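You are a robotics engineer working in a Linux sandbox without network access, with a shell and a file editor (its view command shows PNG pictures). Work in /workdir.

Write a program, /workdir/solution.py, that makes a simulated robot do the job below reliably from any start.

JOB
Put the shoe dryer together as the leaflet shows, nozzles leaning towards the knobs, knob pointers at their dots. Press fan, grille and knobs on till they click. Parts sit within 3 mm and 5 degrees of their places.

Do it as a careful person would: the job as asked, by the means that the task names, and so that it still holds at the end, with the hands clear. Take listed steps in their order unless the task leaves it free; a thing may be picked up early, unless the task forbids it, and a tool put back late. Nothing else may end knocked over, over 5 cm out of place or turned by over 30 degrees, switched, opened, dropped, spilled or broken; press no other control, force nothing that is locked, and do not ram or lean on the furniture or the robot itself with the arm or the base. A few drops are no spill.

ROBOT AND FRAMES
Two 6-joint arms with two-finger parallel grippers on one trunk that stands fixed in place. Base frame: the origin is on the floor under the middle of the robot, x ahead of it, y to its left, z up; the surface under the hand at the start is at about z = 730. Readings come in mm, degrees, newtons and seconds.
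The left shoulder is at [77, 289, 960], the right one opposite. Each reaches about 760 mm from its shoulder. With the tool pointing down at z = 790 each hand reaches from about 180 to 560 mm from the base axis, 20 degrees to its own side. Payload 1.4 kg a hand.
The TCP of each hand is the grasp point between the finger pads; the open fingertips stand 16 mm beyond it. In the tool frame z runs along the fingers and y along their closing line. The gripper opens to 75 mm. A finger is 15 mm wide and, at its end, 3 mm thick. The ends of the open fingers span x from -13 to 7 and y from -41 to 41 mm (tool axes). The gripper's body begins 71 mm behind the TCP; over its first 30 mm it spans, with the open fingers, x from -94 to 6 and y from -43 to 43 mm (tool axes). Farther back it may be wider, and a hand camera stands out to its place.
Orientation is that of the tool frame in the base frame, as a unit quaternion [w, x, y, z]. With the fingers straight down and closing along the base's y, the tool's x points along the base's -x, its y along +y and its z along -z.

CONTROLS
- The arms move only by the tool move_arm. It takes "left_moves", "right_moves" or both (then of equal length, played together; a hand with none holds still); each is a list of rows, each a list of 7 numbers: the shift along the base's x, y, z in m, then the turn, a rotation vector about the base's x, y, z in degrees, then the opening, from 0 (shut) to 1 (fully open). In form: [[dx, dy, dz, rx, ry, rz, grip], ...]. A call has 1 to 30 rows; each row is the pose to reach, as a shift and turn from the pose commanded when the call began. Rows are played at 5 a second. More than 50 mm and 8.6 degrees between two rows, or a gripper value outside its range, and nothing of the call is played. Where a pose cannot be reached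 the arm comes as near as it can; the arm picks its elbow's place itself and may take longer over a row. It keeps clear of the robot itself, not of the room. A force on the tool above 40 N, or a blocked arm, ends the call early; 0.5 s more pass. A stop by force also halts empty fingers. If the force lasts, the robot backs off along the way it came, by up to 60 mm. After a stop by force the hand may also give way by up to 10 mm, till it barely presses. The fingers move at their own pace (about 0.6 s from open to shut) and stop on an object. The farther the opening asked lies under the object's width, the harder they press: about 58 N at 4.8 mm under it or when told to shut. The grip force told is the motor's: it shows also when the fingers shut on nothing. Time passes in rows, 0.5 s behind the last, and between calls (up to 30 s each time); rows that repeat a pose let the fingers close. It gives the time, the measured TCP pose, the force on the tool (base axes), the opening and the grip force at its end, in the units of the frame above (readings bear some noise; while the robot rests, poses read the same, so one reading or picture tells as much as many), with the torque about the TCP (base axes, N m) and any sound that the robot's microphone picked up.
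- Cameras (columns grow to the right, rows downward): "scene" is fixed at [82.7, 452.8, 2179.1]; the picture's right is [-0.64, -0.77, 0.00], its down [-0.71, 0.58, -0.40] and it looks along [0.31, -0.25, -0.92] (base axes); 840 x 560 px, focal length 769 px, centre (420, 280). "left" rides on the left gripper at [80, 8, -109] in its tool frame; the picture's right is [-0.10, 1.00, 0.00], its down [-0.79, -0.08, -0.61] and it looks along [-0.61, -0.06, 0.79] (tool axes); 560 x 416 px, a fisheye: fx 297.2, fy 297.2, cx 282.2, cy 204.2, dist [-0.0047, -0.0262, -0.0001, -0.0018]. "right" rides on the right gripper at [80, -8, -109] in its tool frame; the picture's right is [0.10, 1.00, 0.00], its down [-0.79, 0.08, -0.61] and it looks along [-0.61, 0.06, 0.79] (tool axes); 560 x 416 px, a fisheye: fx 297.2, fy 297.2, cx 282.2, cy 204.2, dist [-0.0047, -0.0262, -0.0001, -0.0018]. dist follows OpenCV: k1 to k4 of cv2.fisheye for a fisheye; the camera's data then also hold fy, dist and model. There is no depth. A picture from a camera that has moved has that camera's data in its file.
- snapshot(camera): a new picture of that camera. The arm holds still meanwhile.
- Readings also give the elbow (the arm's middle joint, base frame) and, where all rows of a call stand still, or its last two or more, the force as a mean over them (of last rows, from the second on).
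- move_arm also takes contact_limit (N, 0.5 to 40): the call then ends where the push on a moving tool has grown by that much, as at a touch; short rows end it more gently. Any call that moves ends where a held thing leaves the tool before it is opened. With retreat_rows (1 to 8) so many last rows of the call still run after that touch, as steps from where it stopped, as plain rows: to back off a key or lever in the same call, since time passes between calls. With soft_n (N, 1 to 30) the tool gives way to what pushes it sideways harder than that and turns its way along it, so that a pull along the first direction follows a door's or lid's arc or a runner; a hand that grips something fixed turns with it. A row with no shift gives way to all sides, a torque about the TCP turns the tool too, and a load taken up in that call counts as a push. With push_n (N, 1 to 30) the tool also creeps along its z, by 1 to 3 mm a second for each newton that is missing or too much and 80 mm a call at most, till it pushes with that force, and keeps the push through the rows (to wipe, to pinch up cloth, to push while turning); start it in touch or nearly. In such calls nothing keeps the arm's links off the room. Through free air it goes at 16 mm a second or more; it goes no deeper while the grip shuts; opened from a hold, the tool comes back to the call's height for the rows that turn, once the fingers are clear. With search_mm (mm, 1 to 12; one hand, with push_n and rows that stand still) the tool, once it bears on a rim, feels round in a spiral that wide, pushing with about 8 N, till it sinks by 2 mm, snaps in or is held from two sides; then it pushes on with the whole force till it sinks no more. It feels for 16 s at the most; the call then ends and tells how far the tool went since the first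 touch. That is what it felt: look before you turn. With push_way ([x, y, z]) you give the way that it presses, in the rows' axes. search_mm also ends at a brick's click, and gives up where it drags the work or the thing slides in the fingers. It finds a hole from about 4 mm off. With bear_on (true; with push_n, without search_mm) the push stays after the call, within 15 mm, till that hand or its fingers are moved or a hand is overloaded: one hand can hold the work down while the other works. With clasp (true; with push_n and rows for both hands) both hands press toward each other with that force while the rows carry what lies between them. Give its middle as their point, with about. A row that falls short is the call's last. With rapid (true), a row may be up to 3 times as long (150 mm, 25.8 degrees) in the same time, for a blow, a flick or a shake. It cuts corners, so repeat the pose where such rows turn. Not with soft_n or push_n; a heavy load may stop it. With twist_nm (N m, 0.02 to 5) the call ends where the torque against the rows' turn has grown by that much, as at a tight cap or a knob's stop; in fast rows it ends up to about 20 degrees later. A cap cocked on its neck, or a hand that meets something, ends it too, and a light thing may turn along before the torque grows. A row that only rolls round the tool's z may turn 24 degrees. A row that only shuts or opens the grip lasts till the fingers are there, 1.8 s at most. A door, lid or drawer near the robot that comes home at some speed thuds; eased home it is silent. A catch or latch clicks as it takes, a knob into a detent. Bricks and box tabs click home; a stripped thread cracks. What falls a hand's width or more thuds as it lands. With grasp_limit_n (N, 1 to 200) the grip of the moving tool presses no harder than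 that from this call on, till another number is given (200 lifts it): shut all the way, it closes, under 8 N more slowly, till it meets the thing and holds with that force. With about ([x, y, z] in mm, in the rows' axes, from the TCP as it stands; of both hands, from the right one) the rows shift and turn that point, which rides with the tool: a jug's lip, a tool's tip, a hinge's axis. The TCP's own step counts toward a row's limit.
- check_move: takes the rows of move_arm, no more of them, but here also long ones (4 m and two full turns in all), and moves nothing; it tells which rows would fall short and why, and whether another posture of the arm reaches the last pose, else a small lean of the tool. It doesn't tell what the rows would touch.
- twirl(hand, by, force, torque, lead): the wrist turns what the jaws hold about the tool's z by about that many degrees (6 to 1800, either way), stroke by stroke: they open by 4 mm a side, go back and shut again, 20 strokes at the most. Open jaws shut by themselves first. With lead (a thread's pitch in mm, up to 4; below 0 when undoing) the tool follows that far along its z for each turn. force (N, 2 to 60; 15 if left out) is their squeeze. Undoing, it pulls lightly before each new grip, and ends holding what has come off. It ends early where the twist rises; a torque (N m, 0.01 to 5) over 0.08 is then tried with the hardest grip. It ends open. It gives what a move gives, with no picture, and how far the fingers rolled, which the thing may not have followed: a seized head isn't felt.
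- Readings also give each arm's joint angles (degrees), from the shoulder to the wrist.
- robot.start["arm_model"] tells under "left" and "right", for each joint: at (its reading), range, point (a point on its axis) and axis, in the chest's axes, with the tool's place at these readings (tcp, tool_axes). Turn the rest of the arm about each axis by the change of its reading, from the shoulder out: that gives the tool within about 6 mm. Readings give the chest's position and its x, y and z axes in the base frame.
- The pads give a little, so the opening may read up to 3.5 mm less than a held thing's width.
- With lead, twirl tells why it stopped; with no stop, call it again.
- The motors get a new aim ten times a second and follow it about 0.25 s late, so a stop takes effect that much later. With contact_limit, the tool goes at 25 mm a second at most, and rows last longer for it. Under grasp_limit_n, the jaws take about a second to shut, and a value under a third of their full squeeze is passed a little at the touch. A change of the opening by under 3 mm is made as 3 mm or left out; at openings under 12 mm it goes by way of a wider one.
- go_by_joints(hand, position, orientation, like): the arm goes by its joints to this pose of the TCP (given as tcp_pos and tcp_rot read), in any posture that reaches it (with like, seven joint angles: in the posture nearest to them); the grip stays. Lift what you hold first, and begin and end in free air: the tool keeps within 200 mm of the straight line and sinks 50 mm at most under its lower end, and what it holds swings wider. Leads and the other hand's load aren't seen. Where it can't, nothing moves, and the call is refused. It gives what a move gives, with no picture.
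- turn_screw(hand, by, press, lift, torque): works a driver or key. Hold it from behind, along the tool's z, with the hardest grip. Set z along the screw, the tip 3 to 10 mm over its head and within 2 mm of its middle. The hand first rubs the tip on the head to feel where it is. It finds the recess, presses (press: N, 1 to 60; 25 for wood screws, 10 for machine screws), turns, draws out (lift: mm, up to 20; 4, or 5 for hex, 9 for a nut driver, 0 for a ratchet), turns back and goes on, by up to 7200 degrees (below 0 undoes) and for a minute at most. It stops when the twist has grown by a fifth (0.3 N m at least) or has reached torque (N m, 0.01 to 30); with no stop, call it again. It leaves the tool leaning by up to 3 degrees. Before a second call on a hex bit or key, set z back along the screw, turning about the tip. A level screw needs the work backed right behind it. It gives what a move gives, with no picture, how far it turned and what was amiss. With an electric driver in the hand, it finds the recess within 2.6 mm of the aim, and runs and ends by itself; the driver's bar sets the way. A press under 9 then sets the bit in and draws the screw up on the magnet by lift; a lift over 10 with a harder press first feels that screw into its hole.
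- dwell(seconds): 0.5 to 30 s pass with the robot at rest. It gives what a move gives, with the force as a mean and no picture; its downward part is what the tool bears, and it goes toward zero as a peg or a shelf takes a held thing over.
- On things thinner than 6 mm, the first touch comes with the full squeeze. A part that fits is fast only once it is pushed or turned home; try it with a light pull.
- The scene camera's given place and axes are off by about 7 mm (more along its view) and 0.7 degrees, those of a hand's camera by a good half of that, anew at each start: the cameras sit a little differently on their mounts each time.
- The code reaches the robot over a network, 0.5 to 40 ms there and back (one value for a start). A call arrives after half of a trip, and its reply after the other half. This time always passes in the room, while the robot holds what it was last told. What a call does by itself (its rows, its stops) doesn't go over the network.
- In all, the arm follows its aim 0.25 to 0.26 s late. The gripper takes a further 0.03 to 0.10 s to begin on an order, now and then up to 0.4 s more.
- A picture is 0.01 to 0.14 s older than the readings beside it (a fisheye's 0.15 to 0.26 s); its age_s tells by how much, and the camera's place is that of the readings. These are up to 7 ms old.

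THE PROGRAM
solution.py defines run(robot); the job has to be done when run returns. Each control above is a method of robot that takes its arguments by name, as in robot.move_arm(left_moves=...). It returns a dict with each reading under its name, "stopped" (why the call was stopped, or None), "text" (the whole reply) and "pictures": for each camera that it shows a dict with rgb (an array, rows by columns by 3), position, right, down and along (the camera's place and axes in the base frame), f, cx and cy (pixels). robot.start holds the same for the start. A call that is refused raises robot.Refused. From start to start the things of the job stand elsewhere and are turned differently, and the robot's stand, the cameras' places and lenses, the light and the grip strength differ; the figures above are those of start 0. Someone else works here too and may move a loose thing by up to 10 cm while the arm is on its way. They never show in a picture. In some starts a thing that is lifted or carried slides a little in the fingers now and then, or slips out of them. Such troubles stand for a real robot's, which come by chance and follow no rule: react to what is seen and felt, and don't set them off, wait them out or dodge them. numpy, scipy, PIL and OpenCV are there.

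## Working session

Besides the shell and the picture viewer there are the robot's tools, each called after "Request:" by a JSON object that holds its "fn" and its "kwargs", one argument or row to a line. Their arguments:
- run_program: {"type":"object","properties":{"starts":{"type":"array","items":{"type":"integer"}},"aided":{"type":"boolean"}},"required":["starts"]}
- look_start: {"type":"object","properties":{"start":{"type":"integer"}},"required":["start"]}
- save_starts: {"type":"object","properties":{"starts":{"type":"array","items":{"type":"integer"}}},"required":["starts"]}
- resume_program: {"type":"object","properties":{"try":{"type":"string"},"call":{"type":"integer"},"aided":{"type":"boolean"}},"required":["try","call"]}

Start 0 reads:
time: 0.0
left_tcp_pos: [312.4, 113.9, 981.7]
left_tcp_rot: [-0.001, 0.002, 1.0, -0.004]
left_ft_force: [0.1, 0.6, 0.3]
left_torque: [0.0, 0.03, 0.0]
left_gripper_width: 74.9
left_finger_force: 0.0
left_joint angles: [31.9, 17.0, 0.0, 84.6, 78.2, 89.5, 31.7]
left_elbow: [142.9, 248.9, 1211.9]
right_tcp_pos: [309.2, -125.5, 981.5]
right_tcp_rot: [0.0, 0.001, 1.0, 0.003]
right_ft_force: [-0.2, -0.9, 0.8]
right_torque: [-0.01, -0.01, -0.03]
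right_gripper_width: 74.9
right_finger_force: 0.1
right_joint angles: [30.6, 14.9, 0.0, 87.3, 77.6, 89.7, 30.7]
right_elbow: [136.0, -255.0, 1215.0]
chest position: [-0.0, -0.0, 959.9]
chest axes: [[1.0, 0.0, 0.0], [0.0, 1.0, 0.0], [0.0, 0.0, 1.0]]
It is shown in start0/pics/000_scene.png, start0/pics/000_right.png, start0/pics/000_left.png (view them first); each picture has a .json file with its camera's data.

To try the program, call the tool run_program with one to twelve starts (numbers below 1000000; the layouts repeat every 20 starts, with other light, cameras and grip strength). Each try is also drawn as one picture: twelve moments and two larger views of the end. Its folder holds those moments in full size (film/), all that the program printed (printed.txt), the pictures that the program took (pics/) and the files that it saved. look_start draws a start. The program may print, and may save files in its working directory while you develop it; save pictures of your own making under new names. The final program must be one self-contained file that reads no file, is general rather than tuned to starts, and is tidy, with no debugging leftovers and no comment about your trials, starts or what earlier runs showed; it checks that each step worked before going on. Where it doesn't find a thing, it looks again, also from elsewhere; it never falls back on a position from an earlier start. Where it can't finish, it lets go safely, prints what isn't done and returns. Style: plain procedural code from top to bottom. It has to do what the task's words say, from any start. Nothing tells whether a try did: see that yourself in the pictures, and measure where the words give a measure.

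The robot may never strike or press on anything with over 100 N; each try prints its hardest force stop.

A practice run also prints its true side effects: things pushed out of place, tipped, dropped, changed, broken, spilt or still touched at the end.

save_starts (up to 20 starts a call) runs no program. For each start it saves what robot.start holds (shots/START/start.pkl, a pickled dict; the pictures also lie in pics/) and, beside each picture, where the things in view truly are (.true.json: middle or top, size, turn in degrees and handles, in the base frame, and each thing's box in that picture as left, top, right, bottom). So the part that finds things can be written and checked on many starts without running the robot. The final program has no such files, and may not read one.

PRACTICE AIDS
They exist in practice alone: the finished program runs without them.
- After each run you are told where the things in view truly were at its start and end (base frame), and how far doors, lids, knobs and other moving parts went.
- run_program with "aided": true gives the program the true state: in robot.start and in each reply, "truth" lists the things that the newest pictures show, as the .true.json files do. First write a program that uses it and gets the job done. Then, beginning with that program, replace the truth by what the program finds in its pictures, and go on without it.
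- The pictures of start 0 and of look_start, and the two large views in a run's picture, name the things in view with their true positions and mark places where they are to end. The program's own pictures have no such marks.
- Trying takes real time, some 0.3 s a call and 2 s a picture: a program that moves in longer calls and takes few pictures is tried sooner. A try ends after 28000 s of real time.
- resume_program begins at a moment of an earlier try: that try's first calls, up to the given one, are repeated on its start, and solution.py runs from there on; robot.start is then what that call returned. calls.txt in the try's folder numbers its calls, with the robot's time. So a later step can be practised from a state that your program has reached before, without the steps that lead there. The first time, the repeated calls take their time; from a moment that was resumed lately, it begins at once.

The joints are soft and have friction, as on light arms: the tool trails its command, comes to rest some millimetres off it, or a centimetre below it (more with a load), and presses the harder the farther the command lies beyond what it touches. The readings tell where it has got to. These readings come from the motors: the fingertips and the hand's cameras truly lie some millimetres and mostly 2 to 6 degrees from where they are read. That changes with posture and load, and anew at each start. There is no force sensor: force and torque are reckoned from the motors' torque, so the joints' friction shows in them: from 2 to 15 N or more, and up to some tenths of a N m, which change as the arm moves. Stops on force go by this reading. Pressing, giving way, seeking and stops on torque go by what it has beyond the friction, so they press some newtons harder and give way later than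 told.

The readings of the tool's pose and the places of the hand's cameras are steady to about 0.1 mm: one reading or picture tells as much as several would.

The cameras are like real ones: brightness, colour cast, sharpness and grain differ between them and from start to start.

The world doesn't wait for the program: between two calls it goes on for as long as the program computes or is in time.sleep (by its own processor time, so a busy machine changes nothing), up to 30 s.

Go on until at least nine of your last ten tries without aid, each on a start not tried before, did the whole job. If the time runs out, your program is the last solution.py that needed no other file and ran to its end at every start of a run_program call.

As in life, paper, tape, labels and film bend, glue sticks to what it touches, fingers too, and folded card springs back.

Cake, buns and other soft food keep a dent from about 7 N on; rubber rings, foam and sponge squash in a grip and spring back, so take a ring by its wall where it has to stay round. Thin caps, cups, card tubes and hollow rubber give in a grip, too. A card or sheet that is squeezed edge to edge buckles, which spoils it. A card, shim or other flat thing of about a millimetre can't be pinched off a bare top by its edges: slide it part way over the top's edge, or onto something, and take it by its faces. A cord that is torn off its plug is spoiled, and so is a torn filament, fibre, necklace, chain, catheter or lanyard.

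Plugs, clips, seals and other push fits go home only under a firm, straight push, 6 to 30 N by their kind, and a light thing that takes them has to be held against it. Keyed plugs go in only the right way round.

```bash
cd /workdir; ls -laR . | head -50; cat start0/pics/*.json; nproc; free -g; python3 -c "import cv2, scipy, numpy, sys; print(cv2.__version__, scipy.__version__, numpy.__version__, sys.version)"
```

```text
.:
total 16
drwxr-xr-x  4 agent agent 4096 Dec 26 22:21 .
drwxr-xr-x 22 root  root  4096 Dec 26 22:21 ..
drwxr-xr-x  2 agent agent 4096 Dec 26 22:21 pics
drwxr-xr-x  3 agent agent 4096 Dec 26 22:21 start0

./pics:
total 8
drwxr-xr-x 2 agent agent 4096 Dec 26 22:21 .
drwxr-xr-x 4 agent agent 4096 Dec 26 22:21 ..

./start0:
total 12
drwxr-xr-x 3 agent agent 4096 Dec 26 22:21 .
drwxr-xr-x 4 agent agent 4096 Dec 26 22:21 ..
drwxr-xr-x 2 agent agent 4096 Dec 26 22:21 pics

./start0/pics:
total 1304
drwxr-xr-x 2 agent agent   4096 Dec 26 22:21 .
drwxr-xr-x 3 agent agent   4096 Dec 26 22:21 ..
-rw-r--r-- 1 agent agent    276 Jan  1  1970 000_left.json
-rw-r--r-- 1 agent agent 367257 Jan  1  1970 000_left.png
-rw-r--r-- 1 agent agent    276 Jan  1  1970 000_right.json
-rw-r--r-- 1 agent agent 308270 Jan  1  1970 000_right.png
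-rw-r--r-- 1 agent agent    196 Jan  1  1970 000_scene.json
-rw-r--r-- 1 agent agent 634275 Jan  1  1970 000_scene.png
{"position": [232.7, 122.3, 1091.2], "right": [0.1014, 0.9948, -0.0094], "down": [0.7895, -0.0748, 0.6092], "along": [0.6053, -0.0692, -0.793], "f": 297.2, "cx": 282.2, "cy": 204.2, "fy": 297.2, "dist": [-0.0047, -0.0262, -0.0001, -0.0018], "model": "fisheye", "age_s": 0.245}{"position": [230.3, -135.3, 1090.3], "right": [-0.0951, 0.9954, 0.0072], "down": [0.7886, 0.0709, 0.6108], "along": [0.6075, 0.0637, -0.7918], "f": 297.2, "cx": 282.2, "cy": 204.2, "fy": 297.2, "dist": [-0.0047, -0.0262, -0.0001, -0.0018], "model": "fisheye", "age_s": 0.252}{"position": [82.7, 452.8, 2179.1], "right": [-0.6352, -0.7724, 0.0], "down": [-0.7085, 0.5827, -0.3981], "along": [0.3075, -0.2529, -0.9173], "f": 769.3, "cx": 420.0, "cy": 280.0, "age_s": 0.105}2
               total        used        free      shared  buff/cache   available
Mem:               3           0           3           0           0           3
Swap:              0           0           0
4.12.0 1.16.1 2.3.5 3.13.15 (main, Aug  5 2026, 12:25:43) [GCC 15.3.0]
```

View /workdir/start0/pics/000_scene.png

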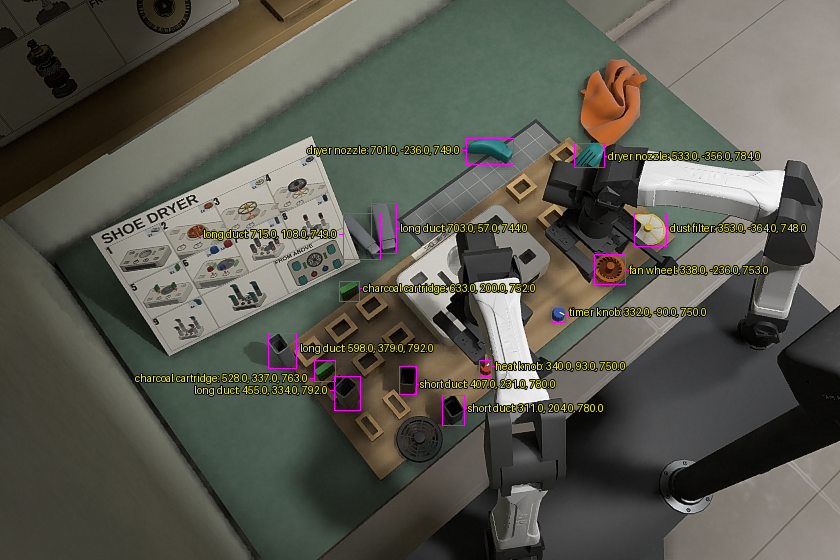

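View /workdir/start0/pics/000_right.png

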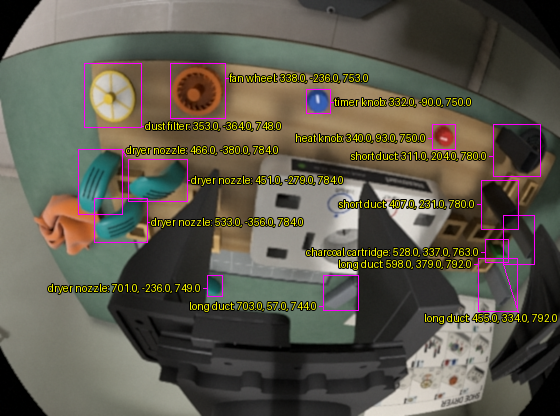

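View /workdir/start0/pics/000_left.png

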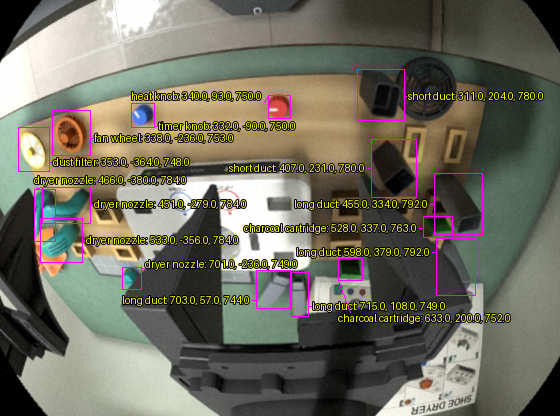

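Request:
{"fn": "save_starts", "kwargs": {
  "starts": [0,1,2,3,4,5,6,7,8,9,10,11,12,13,14,15,16,17,18,19]
}}

```text
shots/0: start.pkl, pics/000_scene.true.json, pics/000_right.true.json, pics/000_left.true.json
shots/1: start.pkl, pics/000_scene.true.json, pics/000_right.true.json, pics/000_left.true.json
shots/2: start.pkl, pics/000_scene.true.json, pics/000_right.true.json, pics/000_left.true.json
shots/3: start.pkl, pics/000_scene.true.json, pics/000_right.true.json, pics/000_left.true.json
shots/4: start.pkl, pics/000_scene.true.json, pics/000_right.true.json, pics/000_left.true.json
shots/5: start.pkl, pics/000_scene.true.json, pics/000_right.true.json, pics/000_left.true.json
shots/6: start.pkl, pics/000_scene.true.json, pics/000_right.true.json, pics/000_left.true.json
shots/7: start.pkl, pics/000_scene.true.json, pics/000_right.true.json, pics/000_left.true.json
shots/8: start.pkl, pics/000_scene.true.json, pics/000_right.true.json, pics/000_left.true.json
shots/9: start.pkl, pics/000_scene.true.json, pics/000_right.true.json, pics/000_left.true.json
shots/10: start.pkl, pics/000_scene.true.json, pics/000_right.true.json, pics/000_left.true.json
shots/11: start.pkl, pics/000_scene.true.json, pics/000_right.true.json, pics/000_left.true.json
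shots/12: start.pkl, pics/000_scene.true.json, pics/000_right.true.json, pics/000_left.true.json
shots/13: start.pkl, pics/000_scene.true.json, pics/000_right.true.json, pics/000_left.true.json
shots/14: start.pkl, pics/000_scene.true.json, pics/000_right.true.json, pics/000_left.true.json
shots/15: start.pkl, pics/000_scene.true.json, pics/000_right.true.json, pics/000_left.true.json
shots/16: start.pkl, pics/000_scene.true.json, pics/000_right.true.json, pics/000_left.true.json
shots/17: start.pkl, pics/000_scene.true.json, pics/000_right.true.json, pics/000_left.true.json
shots/18: start.pkl, pics/000_scene.true.json, pics/000_right.true.json, pics/000_left.true.json
shots/19: start.pkl, pics/000_scene.true.json, pics/000_right.true.json, pics/000_left.true.json
```

Request:
{"fn": "look_start", "kwargs": {
  "start": 1
}}

```text
time: 0.0
left_tcp_pos: [316.9, 235.6, 1029.9]
left_tcp_rot: [0.002, 0.0, 1.0, -0.005]
left_ft_force: [-0.8, -0.1, 0.0]
left_torque: [-0.01, 0.05, 0.02]
left_gripper_width: 75.1
left_finger_force: 0.1
left_joint angles: [11.8, 8.4, 0.0, 84.1, 87.1, 89.4, 11.8]
left_elbow: [117.2, 288.0, 1220.9]
right_tcp_pos: [269.0, -46.9, 981.1]
right_tcp_rot: [0.0, -0.002, 1.0, 0.003]
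right_ft_force: [-0.2, -0.1, -0.1]
right_torque: [-0.01, 0.01, 0.0]
right_gripper_width: 75.1
right_finger_force: 0.0
right_joint angles: [44.9, 18.7, 0.0, 82.5, 78.5, 89.7, 44.8]
right_elbow: [134.0, -225.9, 1209.8]
chest position: [0.1, -0.0, 959.9]
chest axes: [[1.0, 0.0004, 0.0], [-0.0004, 1.0, 0.0], [0.0, 0.0, 1.0]]
pictures: runs/002_start1/pics/000_scene.png, runs/002_start1/pics/000_right.png, runs/002_start1/pics/000_left.png
```

```bash
cd /workdir; ls shots/0 shots/0/pics; python3 -c "
import json,pickle
for c in ['scene','left']:
    t=json.load(open(f'shots/0/pics/000_{c}.true.json'))
    print(type(t))
    if isinstance(t,dict):
        for k,v in t.items():
            if isinstance(v,list):
                for x in v: print(k,x)
            else: print(k,v)
    else:
        for x in t: print(x)
s=pickle.load(open('shots/0/start.pkl','rb'))
for k,v in s.items():
    if k!='pictures': print(k,v)
"
```

```text
shots/0:
pics
start.pkl

shots/0/pics:
000_left.json
000_left.png
000_left.true.json
000_right.json
000_right.png
000_right.true.json
000_scene.json
000_scene.png
000_scene.true.json
<class 'dict'>
time_s 0.0
things {'name': 'long duct', 'centre': [598.0, 379.0, 792.0], 'size': [36.0, 28.0, 103.0], 'yaw': 178.0, 'tilt': 0, 'foot_top_z': [741.0, 844.0], 'box': [268, 333, 296, 368]}
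things {'name': 'dryer nozzle', 'centre': [701.0, -236.0, 749.0], 'size': [40.0, 55.0, 86.0], 'yaw': -166.0, 'tilt': 87, 'foot_top_z': [727.0, 771.0], 'box': [466, 138, 513, 164]}
things {'name': 'long duct', 'centre': [715.0, 108.0, 749.0], 'size': [36.0, 28.0, 103.0], 'yaw': -178.0, 'tilt': 88, 'foot_top_z': [729.0, 769.0], 'box': [343, 213, 380, 259]}
things {'name': 'dryer nozzle', 'centre': [533.0, -356.0, 784.0], 'size': [40.0, 55.0, 86.0], 'yaw': -2.0, 'tilt': 0, 'foot_top_z': [741.0, 827.0], 'box': [574, 143, 604, 167]}
things {'name': 'long duct', 'centre': [703.0, 57.0, 744.0], 'size': [36.0, 28.0, 103.0], 'yaw': 63.0, 'tilt': 90, 'foot_top_z': [730.0, 758.0], 'box': [371, 203, 396, 253]}
things {'name': 'dryer nozzle', 'centre': [451.0, -279.0, 784.0], 'size': [40.0, 55.0, 86.0], 'yaw': -48.0, 'tilt': 0, 'foot_top_z': [741.0, 827.0]}
things {'name': 'long duct', 'centre': [455.0, 334.0, 792.0], 'size': [36.0, 28.0, 103.0], 'yaw': 98.0, 'tilt': 0, 'foot_top_z': [741.0, 844.0], 'box': [334, 376, 360, 410]}
things {'name': 'dryer nozzle', 'centre': [466.0, -380.0, 784.0], 'size': [40.0, 55.0, 86.0], 'yaw': 73.0, 'tilt': 0, 'foot_top_z': [741.0, 827.0]}
things {'name': 'short duct', 'centre': [407.0, 231.0, 780.0], 'size': [36.0, 28.0, 78.0], 'yaw': -44.0, 'tilt': 0, 'foot_top_z': [741.0, 819.0], 'box': [399, 366, 416, 394]}
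things {'name': 'charcoal cartridge', 'centre': [528.0, 337.0, 763.0], 'size': [12.0, 36.0, 44.0], 'yaw': 179.0, 'tilt': 0, 'foot_top_z': [741.0, 785.0], 'box': [314, 360, 335, 381]}
things {'name': 'short duct', 'centre': [311.0, 204.0, 780.0], 'size': [36.0, 28.0, 78.0], 'yaw': -8.0, 'tilt': 0, 'foot_top_z': [741.0, 819.0], 'box': [442, 395, 464, 425]}
things {'name': 'charcoal cartridge', 'centre': [633.0, 200.0, 752.0], 'size': [12.0, 36.0, 44.0], 'yaw': -10.0, 'tilt': 0, 'foot_top_z': [730.0, 774.0], 'box': [339, 281, 359, 301]}
things {'name': 'dust filter', 'centre': [353.0, -364.0, 748.0], 'size': [77.0, 77.0, 14.0], 'yaw': 118.0, 'tilt': 0, 'foot_top_z': [741.0, 755.0], 'box': [634, 213, 666, 246]}
things {'name': 'heat knob', 'centre': [340.0, 93.0, 750.0], 'size': [26.0, 26.0, 18.0], 'yaw': -178.0, 'tilt': 0, 'foot_top_z': [741.0, 758.0], 'box': [479, 360, 491, 376]}
things {'name': 'timer knob', 'centre': [332.0, -90.0, 750.0], 'size': [26.0, 26.0, 18.0], 'yaw': 112.0, 'tilt': 0, 'foot_top_z': [741.0, 758.0], 'box': [551, 307, 565, 322]}
things {'name': 'fan wheel', 'centre': [338.0, -236.0, 753.0], 'size': [60.0, 60.0, 25.0], 'yaw': 59.0, 'tilt': 0, 'foot_top_z': [741.0, 766.0], 'box': [594, 254, 625, 284]}
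<class 'dict'>
time_s 0.0
things {'name': 'long duct', 'centre': [598.0, 379.0, 792.0], 'size': [36.0, 28.0, 103.0], 'yaw': 178.0, 'tilt': 0, 'foot_top_z': [741.0, 844.0], 'box': [436, 238, 475, 295]}
things {'name': 'dryer nozzle', 'centre': [701.0, -236.0, 749.0], 'size': [40.0, 55.0, 86.0], 'yaw': -166.0, 'tilt': 87, 'foot_top_z': [727.0, 771.0], 'box': [122, 267, 141, 289]}
things {'name': 'long duct', 'centre': [715.0, 108.0, 749.0], 'size': [36.0, 28.0, 103.0], 'yaw': -178.0, 'tilt': 88, 'foot_top_z': [729.0, 769.0], 'box': [291, 272, 308, 316]}
things {'name': 'dryer nozzle', 'centre': [533.0, -356.0, 784.0], 'size': [40.0, 55.0, 86.0], 'yaw': -2.0, 'tilt': 0, 'foot_top_z': [741.0, 827.0], 'box': [40, 218, 82, 262]}
things {'name': 'long duct', 'centre': [703.0, 57.0, 744.0], 'size': [36.0, 28.0, 103.0], 'yaw': 63.0, 'tilt': 90, 'foot_top_z': [730.0, 758.0], 'box': [256, 270, 290, 308]}
things {'name': 'dryer nozzle', 'centre': [451.0, -279.0, 784.0], 'size': [40.0, 55.0, 86.0], 'yaw': -48.0, 'tilt': 0, 'foot_top_z': [741.0, 827.0], 'box': [42, 187, 90, 223]}
things {'name': 'long duct', 'centre': [455.0, 334.0, 792.0], 'size': [36.0, 28.0, 103.0], 'yaw': 98.0, 'tilt': 0, 'foot_top_z': [741.0, 844.0], 'box': [434, 173, 482, 234]}
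things {'name': 'dryer nozzle', 'centre': [466.0, -380.0, 784.0], 'size': [40.0, 55.0, 86.0], 'yaw': 73.0, 'tilt': 0, 'foot_top_z': [741.0, 827.0], 'box': [34, 189, 55, 241]}
things {'name': 'short duct', 'centre': [407.0, 231.0, 780.0], 'size': [36.0, 28.0, 78.0], 'yaw': -44.0, 'tilt': 0, 'foot_top_z': [741.0, 819.0], 'box': [371, 139, 416, 197]}
things {'name': 'charcoal cartridge', 'centre': [528.0, 337.0, 763.0], 'size': [12.0, 36.0, 44.0], 'yaw': 179.0, 'tilt': 0, 'foot_top_z': [741.0, 785.0], 'box': [423, 216, 452, 237]}
things {'name': 'short duct', 'centre': [311.0, 204.0, 780.0], 'size': [36.0, 28.0, 78.0], 'yaw': -8.0, 'tilt': 0, 'foot_top_z': [741.0, 819.0], 'box': [357, 69, 404, 120]}
things {'name': 'charcoal cartridge', 'centre': [633.0, 200.0, 752.0], 'size': [12.0, 36.0, 44.0], 'yaw': -10.0, 'tilt': 0, 'foot_top_z': [730.0, 774.0], 'box': [338, 258, 362, 280]}
things {'name': 'dust filter', 'centre': [353.0, -364.0, 748.0], 'size': [77.0, 77.0, 14.0], 'yaw': 118.0, 'tilt': 0, 'foot_top_z': [741.0, 755.0], 'box': [18, 127, 49, 171]}
things {'name': 'heat knob', 'centre': [340.0, 93.0, 750.0], 'size': [26.0, 26.0, 18.0], 'yaw': -178.0, 'tilt': 0, 'foot_top_z': [741.0, 758.0], 'box': [268, 95, 290, 118]}
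things {'name': 'timer knob', 'centre': [332.0, -90.0, 750.0], 'size': [26.0, 26.0, 18.0], 'yaw': 112.0, 'tilt': 0, 'foot_top_z': [741.0, 758.0], 'box': [131, 103, 154, 127]}
things {'name': 'fan wheel', 'centre': [338.0, -236.0, 753.0], 'size': [60.0, 60.0, 25.0], 'yaw': 59.0, 'tilt': 0, 'foot_top_z': [741.0, 766.0], 'box': [52, 110, 90, 155]}
stopped None
text time: 0.0
left_tcp_pos: [312.4, 113.9, 981.7]
left_tcp_rot: [-0.001, 0.002, 1.0, -0.004]
left_ft_force: [0.1, 0.6, 0.3]
left_torque: [0.0, 0.03, 0.0]
left_gripper_width: 74.9
left_finger_force: 0.0
left_joint angles: [31.9, 17.0, 0.0, 84.6, 78.2, 89.5, 31.7]
left_elbow: [142.9, 248.9, 1211.9]
right_tcp_pos: [309.2, -125.5, 981.5]
right_tcp_rot: [0.0, 0.001, 1.0, 0.003]
right_ft_force: [-0.2, -0.9, 0.8]
right_torque: [-0.01, -0.01, -0.03]
right_gripper_width: 74.9
right_finger_force: 0.1
right_joint angles: [30.6, 14.9, 0.0, 87.3, 77.6, 89.7, 30.7]
right_elbow: [136.0, -255.0, 1215.0]
chest position: [-0.0, -0.0, 959.9]
chest axes: [[1.0, 0.0, 0.0], [0.0, 1.0, 0.0], [0.0, 0.0, 1.0]]
time 0.0
left_tcp_pos [312.4, 113.9, 981.7]
left_tcp_rot [-0.001, 0.002, 1.0, -0.004]
left_ft_force [0.1, 0.6, 0.3]
left_torque [0.0, 0.03, 0.0]
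left_gripper_width 74.9
left_finger_force 0.0
left_joint angles [31.9, 17.0, 0.0, 84.6, 78.2, 89.5, 31.7]
left_elbow [142.9, 248.9, 1211.9]
right_tcp_pos [309.2, -125.5, 981.5]
right_tcp_rot [0.0, 0.001, 1.0, 0.003]
right_ft_force [-0.2, -0.9, 0.8]
right_torque [-0.01, -0.01, -0.03]
right_gripper_width 74.9
right_finger_force 0.1
right_joint angles [30.6, 14.9, 0.0, 87.3, 77.6, 89.7, 30.7]
right_elbow [136.0, -255.0, 1215.0]
chest position [-0.0, -0.0, 959.9]
chest axes [[1.0, 0.0, 0.0], [0.0, 1.0, 0.0], [0.0, 0.0, 1.0]]
arm_model {'left': {'at': [31.91, 17.03, 0.0, 84.58, 78.22, 89.49, 31.69], 'range': [[-148.0, 173.0], [-88.0, 118.0], [0.0, 0.0], [2.0, 175.0], [-88.0, 88.0], [2.0, 178.0], [-118.0, 118.0]], 'point': [[60.0, 300.0, -40.9], [77.0, 289.4, 0.0], [77.0, 289.4, 0.0], [142.6, 248.6, 252.4], [356.6, 115.3, 261.9], [390.3, 94.4, 188.0], [356.7, 114.9, 152.6]], 'axis': [[0.0, 0.0, -1.0], [0.5285, 0.8489, 0.0], [0.0, 0.0, 0.0], [0.5285, 0.8489, 0.0], [0.5285, 0.8489, 0.0], [0.8489, -0.5285, 0.003], [0.0022, 0.0091, 1.0]], 'slides': [False, False, False, False, False, False, False], 'tcp': [312.4, 113.9, 21.7], 'tool_axes': [[-1.0, 0.0038, 0.0021], [0.0038, 1.0, -0.0091], [-0.0022, -0.0091, -1.0]]}, 'right': {'at': [30.55, 14.94, 0.0, 87.29, 77.56, 89.66, 30.68], 'range': [[-148.0, 173.0], [-88.0, 118.0], [0.0, 0.0], [2.0, 175.0], [-88.0, 88.0], [2.0, 178.0], [-118.0, 118.0]], 'point': [[60.0, -300.0, -40.9], [77.2, -289.8, 0.0], [77.2, -289.8, 0.0], [135.8, -255.2, 255.1], [353.0, -127.0, 261.8], [387.2, -106.8, 187.9], [353.2, -126.7, 152.5]], 'axis': [[0.0, 0.0, 1.0], [-0.5084, 0.8611, 0.0], [0.0, 0.0, 0.0], [-0.5084, 0.8611, 0.0], [-0.5084, 0.8611, 0.0], [-0.8611, -0.5084, -0.0036], [0.0001, 0.007, -1.0]], 'slides': [False, False, False, False, False, False, False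], 'tcp': [309.2, -125.6, 21.5], 'tool_axes': [[-1.0, 0.0021, -0.0001], [0.0021, 1.0, 0.007], [0.0001, 0.007, -1.0]]}}
```

View /workdir/runs/002_start1/pics/000_scene.png

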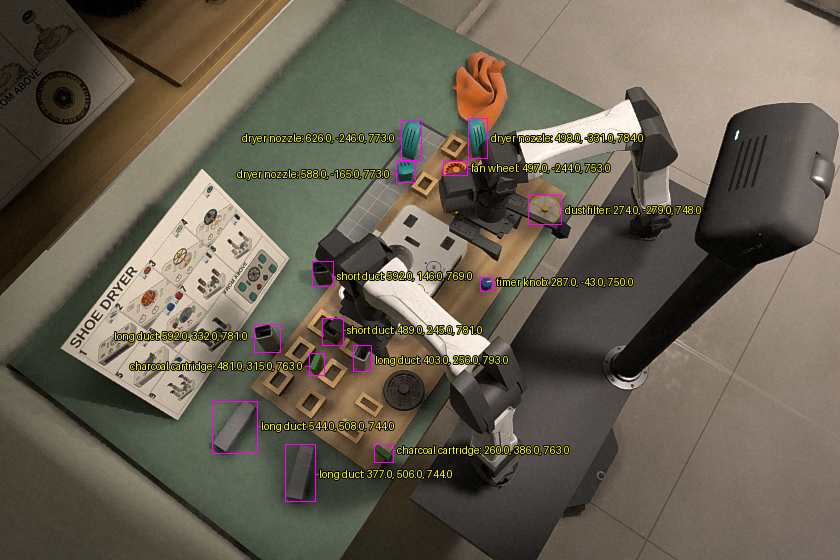

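```bash
cd /workdir; mkdir -p tmp; python3 -c "
import cv2
im=cv2.imread('shots/0/pics/000_scene.png')
cv2.imwrite('tmp/a.png',cv2.resize(im[120:370,80:370],None,fx=4.5,fy=4.5,interpolation=cv2.INTER_CUBIC))
cv2.imwrite('tmp/b.png',cv2.resize(im[100:490,250:690],None,fx=3,fy=3,interpolation=cv2.INTER_CUBIC))
"
python3 - <<'E'
import json
for s in range(20):
    seen={}
    for c in ['scene','left','right']:
        t=json.load(open(f'/workdir/shots/{s}/pics/000_{c}.true.json'))
        for x in t['things']:
            seen[(x['name'],tuple(x['centre']))]=x
    print('---',s,len(seen))
    for k in sorted(seen):
        x=seen[k]
        print('  ',x['name'],[int(v) for v in x['centre']],'yaw',x.get('yaw'),'tilt',x.get('tilt'),x.get('foot_top_z'), {a:b for a,b in x.items() if a not in('name','centre','yaw','tilt','foot_top_z','box','size')} or '')
    if s==3: break
E
```

```text
--- 0 16
   charcoal cartridge [528, 337, 763] yaw 179.0 tilt 0 [741.0, 785.0] 
   charcoal cartridge [633, 200, 752] yaw -10.0 tilt 0 [730.0, 774.0] 
   dryer nozzle [451, -279, 784] yaw -48.0 tilt 0 [741.0, 827.0] 
   dryer nozzle [466, -380, 784] yaw 73.0 tilt 0 [741.0, 827.0] 
   dryer nozzle [533, -356, 784] yaw -2.0 tilt 0 [741.0, 827.0] 
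   dryer nozzle [701, -236, 749] yaw -166.0 tilt 87 [727.0, 771.0] 
   dust filter [353, -364, 748] yaw 118.0 tilt 0 [741.0, 755.0] 
   fan wheel [338, -236, 753] yaw 59.0 tilt 0 [741.0, 766.0] 
   heat knob [340, 93, 750] yaw -178.0 tilt 0 [741.0, 758.0] 
   long duct [455, 334, 792] yaw 98.0 tilt 0 [741.0, 844.0] 
   long duct [598, 379, 792] yaw 178.0 tilt 0 [741.0, 844.0] 
   long duct [703, 57, 744] yaw 63.0 tilt 90 [730.0, 758.0] 
   long duct [715, 108, 749] yaw -178.0 tilt 88 [729.0, 769.0] 
   short duct [311, 204, 780] yaw -8.0 tilt 0 [741.0, 819.0] 
   short duct [407, 231, 780] yaw -44.0 tilt 0 [741.0, 819.0] 
   timer knob [332, -90, 750] yaw 112.0 tilt 0 [741.0, 758.0] 
--- 1 16
   charcoal cartridge [260, 386, 763] yaw -91.0 tilt 0 [741.0, 785.0] 
   charcoal cartridge [481, 315, 763] yaw 12.0 tilt 0 [741.0, 785.0] 
   dryer nozzle [395, -173, 752] yaw -163.0 tilt 70 [712.0, 793.0] 
   dryer nozzle [498, -331, 784] yaw 51.0 tilt 0 [741.0, 827.0] 
   dryer nozzle [588, -165, 773] yaw -135.0 tilt 0 [730.0, 816.0] 
   dryer nozzle [626, -246, 773] yaw 14.0 tilt 0 [730.0, 816.0] 
   dust filter [274, -279, 748] yaw -120.0 tilt 0 [741.0, 755.0] 
   fan wheel [497, -244, 753] yaw 103.0 tilt 0 [741.0, 766.0] 
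   heat knob [281, 128, 750] yaw 23.0 tilt 0 [741.0, 758.0] 
   long duct [377, 506, 744] yaw 23.0 tilt 90 [730.0, 758.0] 
   long duct [403, 256, 793] yaw -80.0 tilt 6 [741.0, 846.0] 
   long duct [544, 508, 744] yaw -177.0 tilt 90 [730.0, 758.0] 
   long duct [592, 332, 781] yaw 48.0 tilt 0 [730.0, 833.0] 
   short duct [489, 245, 781] yaw -1.0 tilt 4 [741.0, 821.0] 
   short duct [592, 146, 769] yaw -139.0 tilt 0 [730.0, 808.0] 
   timer knob [287, -43, 750] yaw 137.0 tilt 0 [741.0, 758.0] 
--- 2 16
   charcoal cartridge [261, 243, 763] yaw -71.0 tilt 0 [741.0, 785.0] 
   charcoal cartridge [520, 127, 763] yaw 20.0 tilt 0 [741.0, 785.0] 
   dryer nozzle [325, -378, 784] yaw 175.0 tilt 0 [741.0, 827.0] 
   dryer nozzle [403, -338, 784] yaw -75.0 tilt 0 [741.0, 827.0] 
   dryer nozzle [475, -399, 786] yaw -90.0 tilt 0 [743.0, 829.0] 
   dryer nozzle [598, -280, 754] yaw -89.0 tilt 122 [708.0, 800.0] 
   dust filter [229, -399, 748] yaw -97.0 tilt 0 [741.0, 755.0] 
   fan wheel [247, -218, 753] yaw -141.0 tilt 0 [741.0, 766.0] 
   heat knob [213, -5, 750] yaw 149.0 tilt 0 [741.0, 758.0] 
   long duct [280, 429, 744] yaw 179.0 tilt 90 [730.0, 758.0] 
   long duct [452, 417, 744] yaw 5.0 tilt 90 [730.0, 758.0] 
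   long duct [542, -6, 781] yaw 146.0 tilt 0 [730.0, 833.0] 
   long duct [574, 31, 744] yaw 40.0 tilt 90 [730.0, 758.0] 
   short duct [276, -12, 780] yaw -70.0 tilt 0 [741.0, 819.0] 
   short duct [345, 211, 780] yaw -58.0 tilt 0 [741.0, 819.0] 
   timer knob [216, -90, 750] yaw -160.0 tilt 0 [741.0, 758.0] 
--- 3 16
   charcoal cartridge [316, 261, 763] yaw -43.0 tilt 0 [741.0, 785.0] 
   charcoal cartridge [458, 328, 763] yaw -15.0 tilt 0 [741.0, 785.0] 
   dryer nozzle [456, -293, 784] yaw 38.0 tilt 0 [741.0, 827.0] 
   dryer nozzle [467, -218, 784] yaw 92.0 tilt 0 [741.0, 827.0] 
   dryer nozzle [543, -250, 784] yaw 90.0 tilt 0 [741.0, 827.0] 
   dryer nozzle [618, -294, 784] yaw 4.0 tilt 0 [741.0, 827.0] 
   dust filter [344, -384, 748] yaw 76.0 tilt 0 [741.0, 755.0] 
   fan grille [368, 186, 754] yaw -90.0 tilt 0 [741.0, 768.0] 
   fan wheel [670, -204, 742] yaw 83.0 tilt 0 [730.0, 755.0] 
   heat knob [328, 27, 750] yaw -64.0 tilt 0 [741.0, 758.0] 
   long duct [492, 469, 748] yaw -100.0 tilt 90 [730.0, 766.0] 
   long duct [644, 387, 781] yaw -16.0 tilt 0 [730.0, 833.0] 
   long duct [663, 309, 748] yaw 132.0 tilt 94 [730.0, 767.0] 
   short duct [444, 222, 780] yaw -171.0 tilt 0 [741.0, 819.0] 
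   short duct [535, 239, 781] yaw -134.0 tilt 4 [741.0, 821.0] 
   timer knob [290, -66, 742] yaw 79.0 tilt 89 [725.0, 760.0] 
```

View /workdir/tmp/a.png

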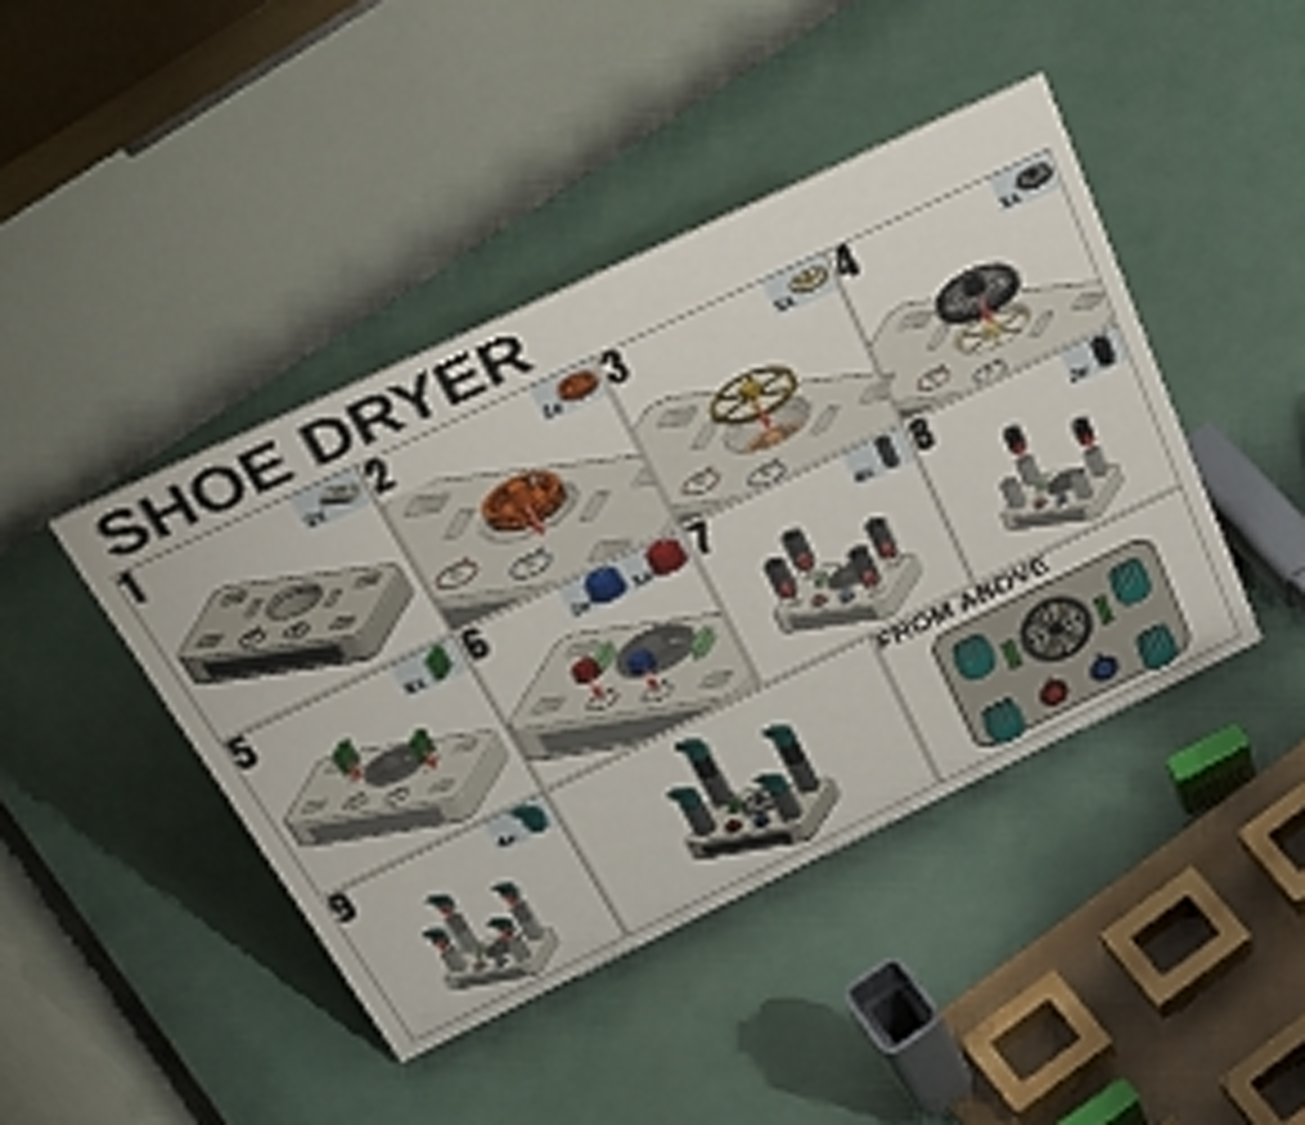

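View /workdir/tmp/b.png

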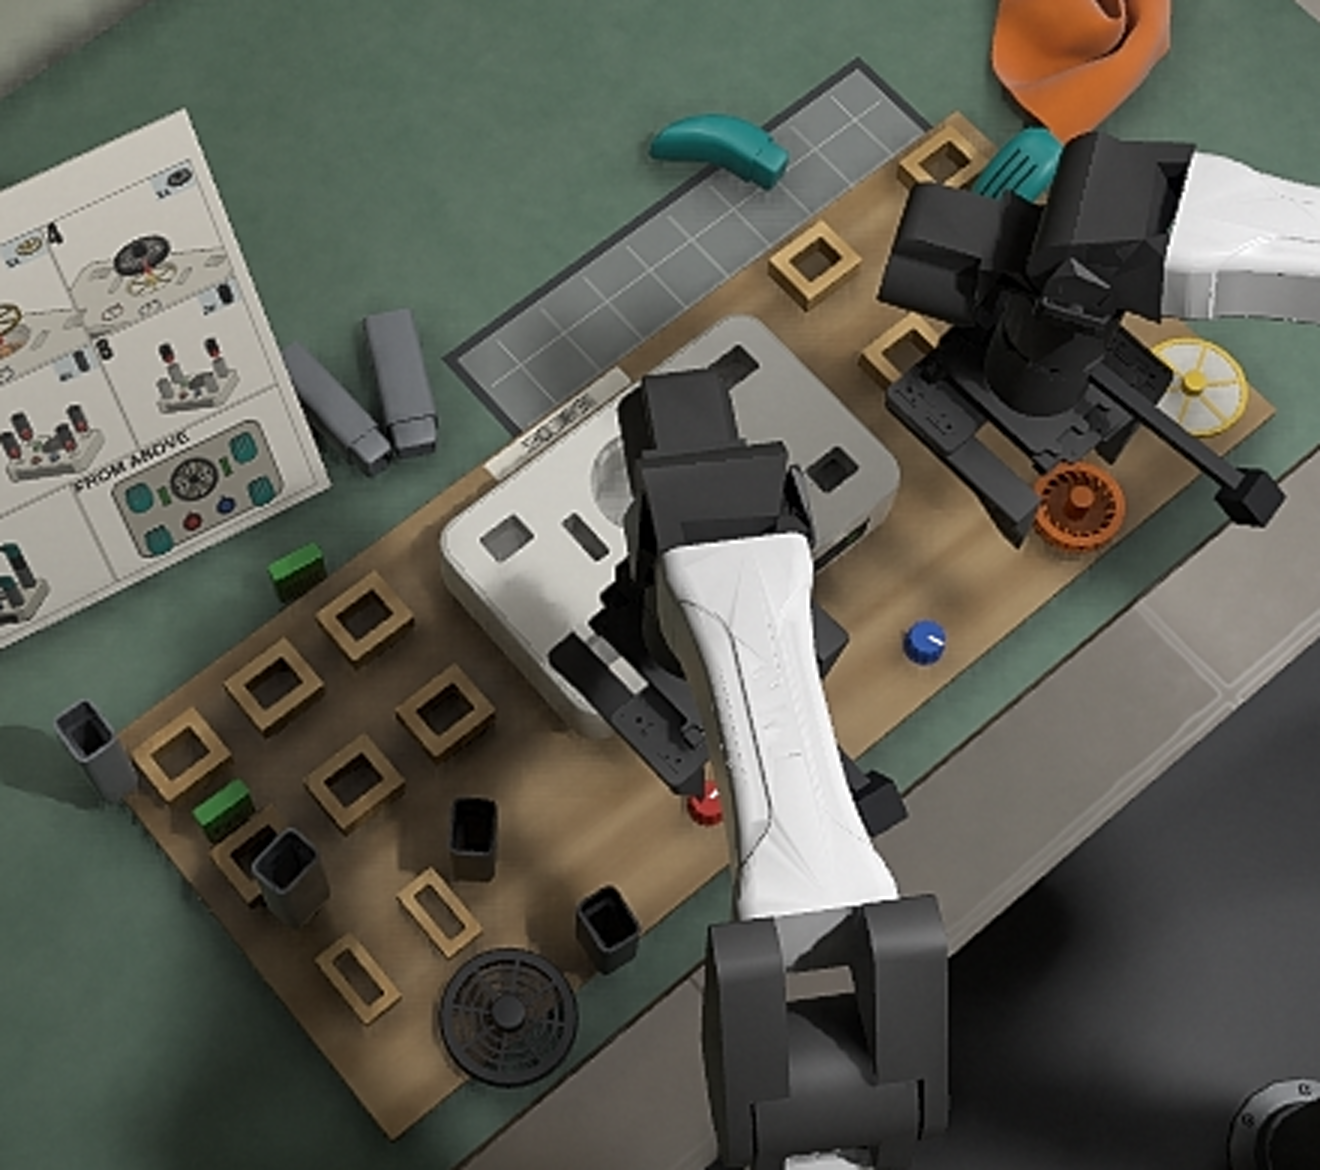

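```bash
cd /workdir; python3 - <<'E'
import json
ab={'charcoal cartridge':'cart','dryer nozzle':'nozz','dust filter':'filt','fan wheel':'fan','fan grille':'gril','heat knob':'heat','timer knob':'time','long duct':'long','short duct':'shrt'}
for s in range(20):
    seen={}
    for c in ['scene','left','right']:
        t=json.load(open(f'/workdir/shots/{s}/pics/000_{c}.true.json'))
        for x in t['things']:
            seen[(x['name'],tuple(x['centre']))]=x
    print('---',s,len(seen))
    out=[]
    for k in sorted(seen):
        x=seen[k]
        c=[int(v) for v in x['centre']]
        out.append(f"{ab.get(x['name'],x['name'])}({c[0]},{c[1]},{c[2]})"+(f"T{x['tilt']}" if x['tilt']>1 else ''))
    print(' '.join(out))
E
```

```text
--- 0 16
cart(528,337,763) cart(633,200,752) nozz(451,-279,784) nozz(466,-380,784) nozz(533,-356,784) nozz(701,-236,749)T87 filt(353,-364,748) fan(338,-236,753) heat(340,93,750) long(455,334,792) long(598,379,792) long(703,57,744)T90 long(715,108,749)T88 shrt(311,204,780) shrt(407,231,780) time(332,-90,750)
--- 1 16
cart(260,386,763) cart(481,315,763) nozz(395,-173,752)T70 nozz(498,-331,784) nozz(588,-165,773) nozz(626,-246,773) filt(274,-279,748) fan(497,-244,753) heat(281,128,750) long(377,506,744)T90 long(403,256,793)T6 long(544,508,744)T90 long(592,332,781) shrt(489,245,781)T4 shrt(592,146,769) time(287,-43,750)
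--- 2 16
cart(261,243,763) cart(520,127,763) nozz(325,-378,784) nozz(403,-338,784) nozz(475,-399,786) nozz(598,-280,754)T122 filt(229,-399,748) fan(247,-218,753) heat(213,-5,750) long(280,429,744)T90 long(452,417,744)T90 long(542,-6,781) long(574,31,744)T90 shrt(276,-12,780) shrt(345,211,780) time(216,-90,750)
--- 3 16
cart(316,261,763) cart(458,328,763) nozz(456,-293,784) nozz(467,-218,784) nozz(543,-250,784) nozz(618,-294,784) filt(344,-384,748) gril(368,186,754) fan(670,-204,742) heat(328,27,750) long(492,469,748)T90 long(644,387,781) long(663,309,748)T94 shrt(444,222,780) shrt(535,239,781)T4 time(290,-66,742)T89
--- 4 16
cart(281,371,763) cart(609,262,752) nozz(351,-177,784) nozz(430,-299,786) nozz(525,-174,786) nozz(551,-239,784) filt(258,-288,748) fan(256,-167,753) heat(230,124,742)T89 long(382,360,792) long(528,311,794) long(608,430,781) long(659,70,748)T90 shrt(314,92,780) shrt(608,324,769) time(268,-72,750)
--- 5 16
cart(215,415,763) cart(438,209,763) nozz(379,-299,786) nozz(409,-228,784) nozz(523,-104,784) nozz(617,-242,741)T70 filt(273,-325,748) fan(214,-196,753) heat(283,83,750) long(313,227,792) long(331,526,748)T90 long(463,429,792) long(559,149,781) shrt(348,295,780) shrt(541,301,769) time(217,-16,750)
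--- 6 16
cart(329,375,763) cart(429,203,763) nozz(480,-272,784) nozz(530,-386,784) nozz(648,-335,773) nozz(662,-221,773) filt(354,-382,748) fan(378,-209,753) heat(307,57,750) long(322,273,792) long(386,380,792) long(578,261,794) long(579,466,748)T90 shrt(642,197,769) shrt(659,34,769) time(336,-136,750)
--- 7 16
cart(380,340,763) cart(386,414,763) nozz(429,-249,786) nozz(429,-124,786) nozz(530,-312,747)T71 nozz(609,-158,773) filt(349,-288,748) fan(605,-7,742) heat(337,206,750) long(282,137,792) long(379,470,792) long(402,284,793)T6 long(593,399,781) shrt(486,345,781)T4 shrt(642,125,748)T90 time(339,39,750)
--- 8 16
cart(258,316,763) cart(328,401,763) nozz(375,-238,784) nozz(418,-319,784) nozz(517,-279,761)T40 nozz(560,-163,773) filt(254,-337,748) fan(307,-149,753) heat(285,84,750) long(287,510,748)T90 long(351,212,792) long(552,202,781) long(573,364,754)T77 shrt(330,309,780) shrt(604,76,744)T90 time(267,-77,750)
--- 9 16
cart(347,418,763) cart(538,363,763) nozz(455,-199,784) nozz(541,-159,784) nozz(578,-276,786)T5 nozz(690,-134,741)T70 filt(363,-287,748) fan(359,-88,753) heat(310,130,750) long(402,511,744)T90 long(539,283,793)T6 long(617,323,792) long(695,509,748)T90 shrt(380,170,780) shrt(619,177,780) time(313,12,750)
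--- 10 16
cart(264,354,763) cart(308,332,763) nozz(408,-223,784) nozz(463,-130,752)T70 nozz(502,-339,784) nozz(605,-135,773) filt(279,-313,748) fan(245,-111,751)T19 heat(287,89,750) long(321,524,744)T90 long(389,215,792) long(595,317,781) long(625,398,747)T86 shrt(597,98,769) shrt(656,219,748)T90 time(287,-24,750)
--- 11 16
cart(279,175,763) cart(415,301,763) nozz(404,-338,785)T4 nozz(430,-224,786) nozz(607,-329,773) nozz(631,-131,741)T70 filt(291,-311,748) fan(275,-174,753) heat(258,60,750) long(267,129,792) long(280,340,792) long(607,347,781) long(652,145,744)T90 shrt(443,261,782) shrt(488,241,781)T4 time(289,-24,750)
--- 12 16
cart(389,208,763) cart(494,248,763) nozz(527,-356,784) nozz(564,-248,786)T6 nozz(723,-249,773) nozz(795,-378,754)T122 filt(368,-427,748) fan(410,-217,753) heat(393,29,750) long(494,424,748)T90 long(559,275,782)T56 long(594,203,769)T76 long(720,-14,781) shrt(735,39,744)T90 shrt(753,167,744)T90 time(416,-143,750)
--- 13 16
cart(323,362,763) cart(437,152,763) nozz(403,-291,784) nozz(430,-224,786) nozz(615,-136,773) nozz(668,-397,741)T70 filt(295,-380,748) fan(309,-179,753) heat(284,113,750) long(369,472,748)T90 long(401,202,793)T3 long(560,220,793)T4 long(627,293,744)T90 shrt(258,271,780) shrt(482,203,780) time(261,-37,750)
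--- 14 16
cart(342,422,763) cart(370,94,763) nozz(476,-233,784) nozz(545,-139,784) nozz(646,-97,773) nozz(663,-258,773) filt(396,-329,748) fan(297,-151,752)T20 heat(322,102,750) long(437,529,744)T90 long(618,212,792) long(635,430,781) long(672,341,760)T74 shrt(493,236,782) shrt(661,159,753)T77 time(369,33,750)
--- 15 16
cart(384,265,763) cart(600,55,752) nozz(462,-419,763)T53 nozz(490,-307,760)T87 nozz(589,-341,773) nozz(597,-441,773) filt(260,-363,748) fan(272,-192,753) heat(308,-19,750) long(288,244,792) long(445,375,744)T90 long(528,136,794) long(594,-22,781) shrt(392,212,780) shrt(627,164,748)T90 time(327,-115,750)
--- 16 16
cart(274,344,763) cart(304,290,763) nozz(384,-362,757)T76 nozz(491,-209,760)T87 nozz(527,-407,751)T87 nozz(533,-232,784) filt(280,-310,748) fan(263,-94,753) heat(260,79,750) long(392,406,792) long(489,231,792) long(598,339,781) long(623,196,755)T74 shrt(405,259,781)T6 shrt(610,256,769) time(232,37,742)T89
--- 17 16
cart(332,473,736)T90 cart(613,299,752) nozz(379,-186,784) nozz(437,-339,785)T4 nozz(504,-238,784) nozz(524,-174,786) filt(299,-285,748) fan(588,-52,750)T15 heat(256,125,750) long(300,330,792) long(421,526,744)T90 long(570,505,748)T90 long(599,207,781) shrt(315,147,780) shrt(616,78,769) time(282,-38,750)
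--- 18 16
cart(293,271,763) cart(338,287,763) nozz(380,-349,786) nozz(392,-287,784) nozz(475,-294,784) nozz(560,-391,773) filt(262,-306,748) fan(260,-189,753) heat(236,61,750) long(364,477,748)T90 long(478,261,794) long(515,187,792) long(542,366,781) shrt(352,206,780) shrt(577,256,744)T90 time(277,-12,750)
--- 19 16
cart(327,414,736)T90 cart(439,210,763) nozz(410,-236,784) nozz(517,-354,786)T5 nozz(543,-258,784) nozz(662,-356,773) filt(351,-383,748) fan(305,-139,753) heat(338,86,750) long(550,460,744)T90 long(578,261,794) long(645,302,781) long(670,61,763)T68 shrt(493,261,782) shrt(648,200,769) time(385,-28,750)
```

```bash
cd /workdir; python3 - <<'E'
import cv2, numpy as np
for k in range(5):
    ims=[cv2.imread(f'shots/{s}/pics/000_scene.png') for s in range(4*k,4*k+4)]
    for i,im in enumerate(ims): cv2.putText(im,str(4*k+i),(10,30),0,1,(0,255,255),2)
    cv2.imwrite(f'tmp/m{k}.png',np.vstack([np.hstack(ims[:2]),np.hstack(ims[2:])]))
E
```

```text
(no output)
```

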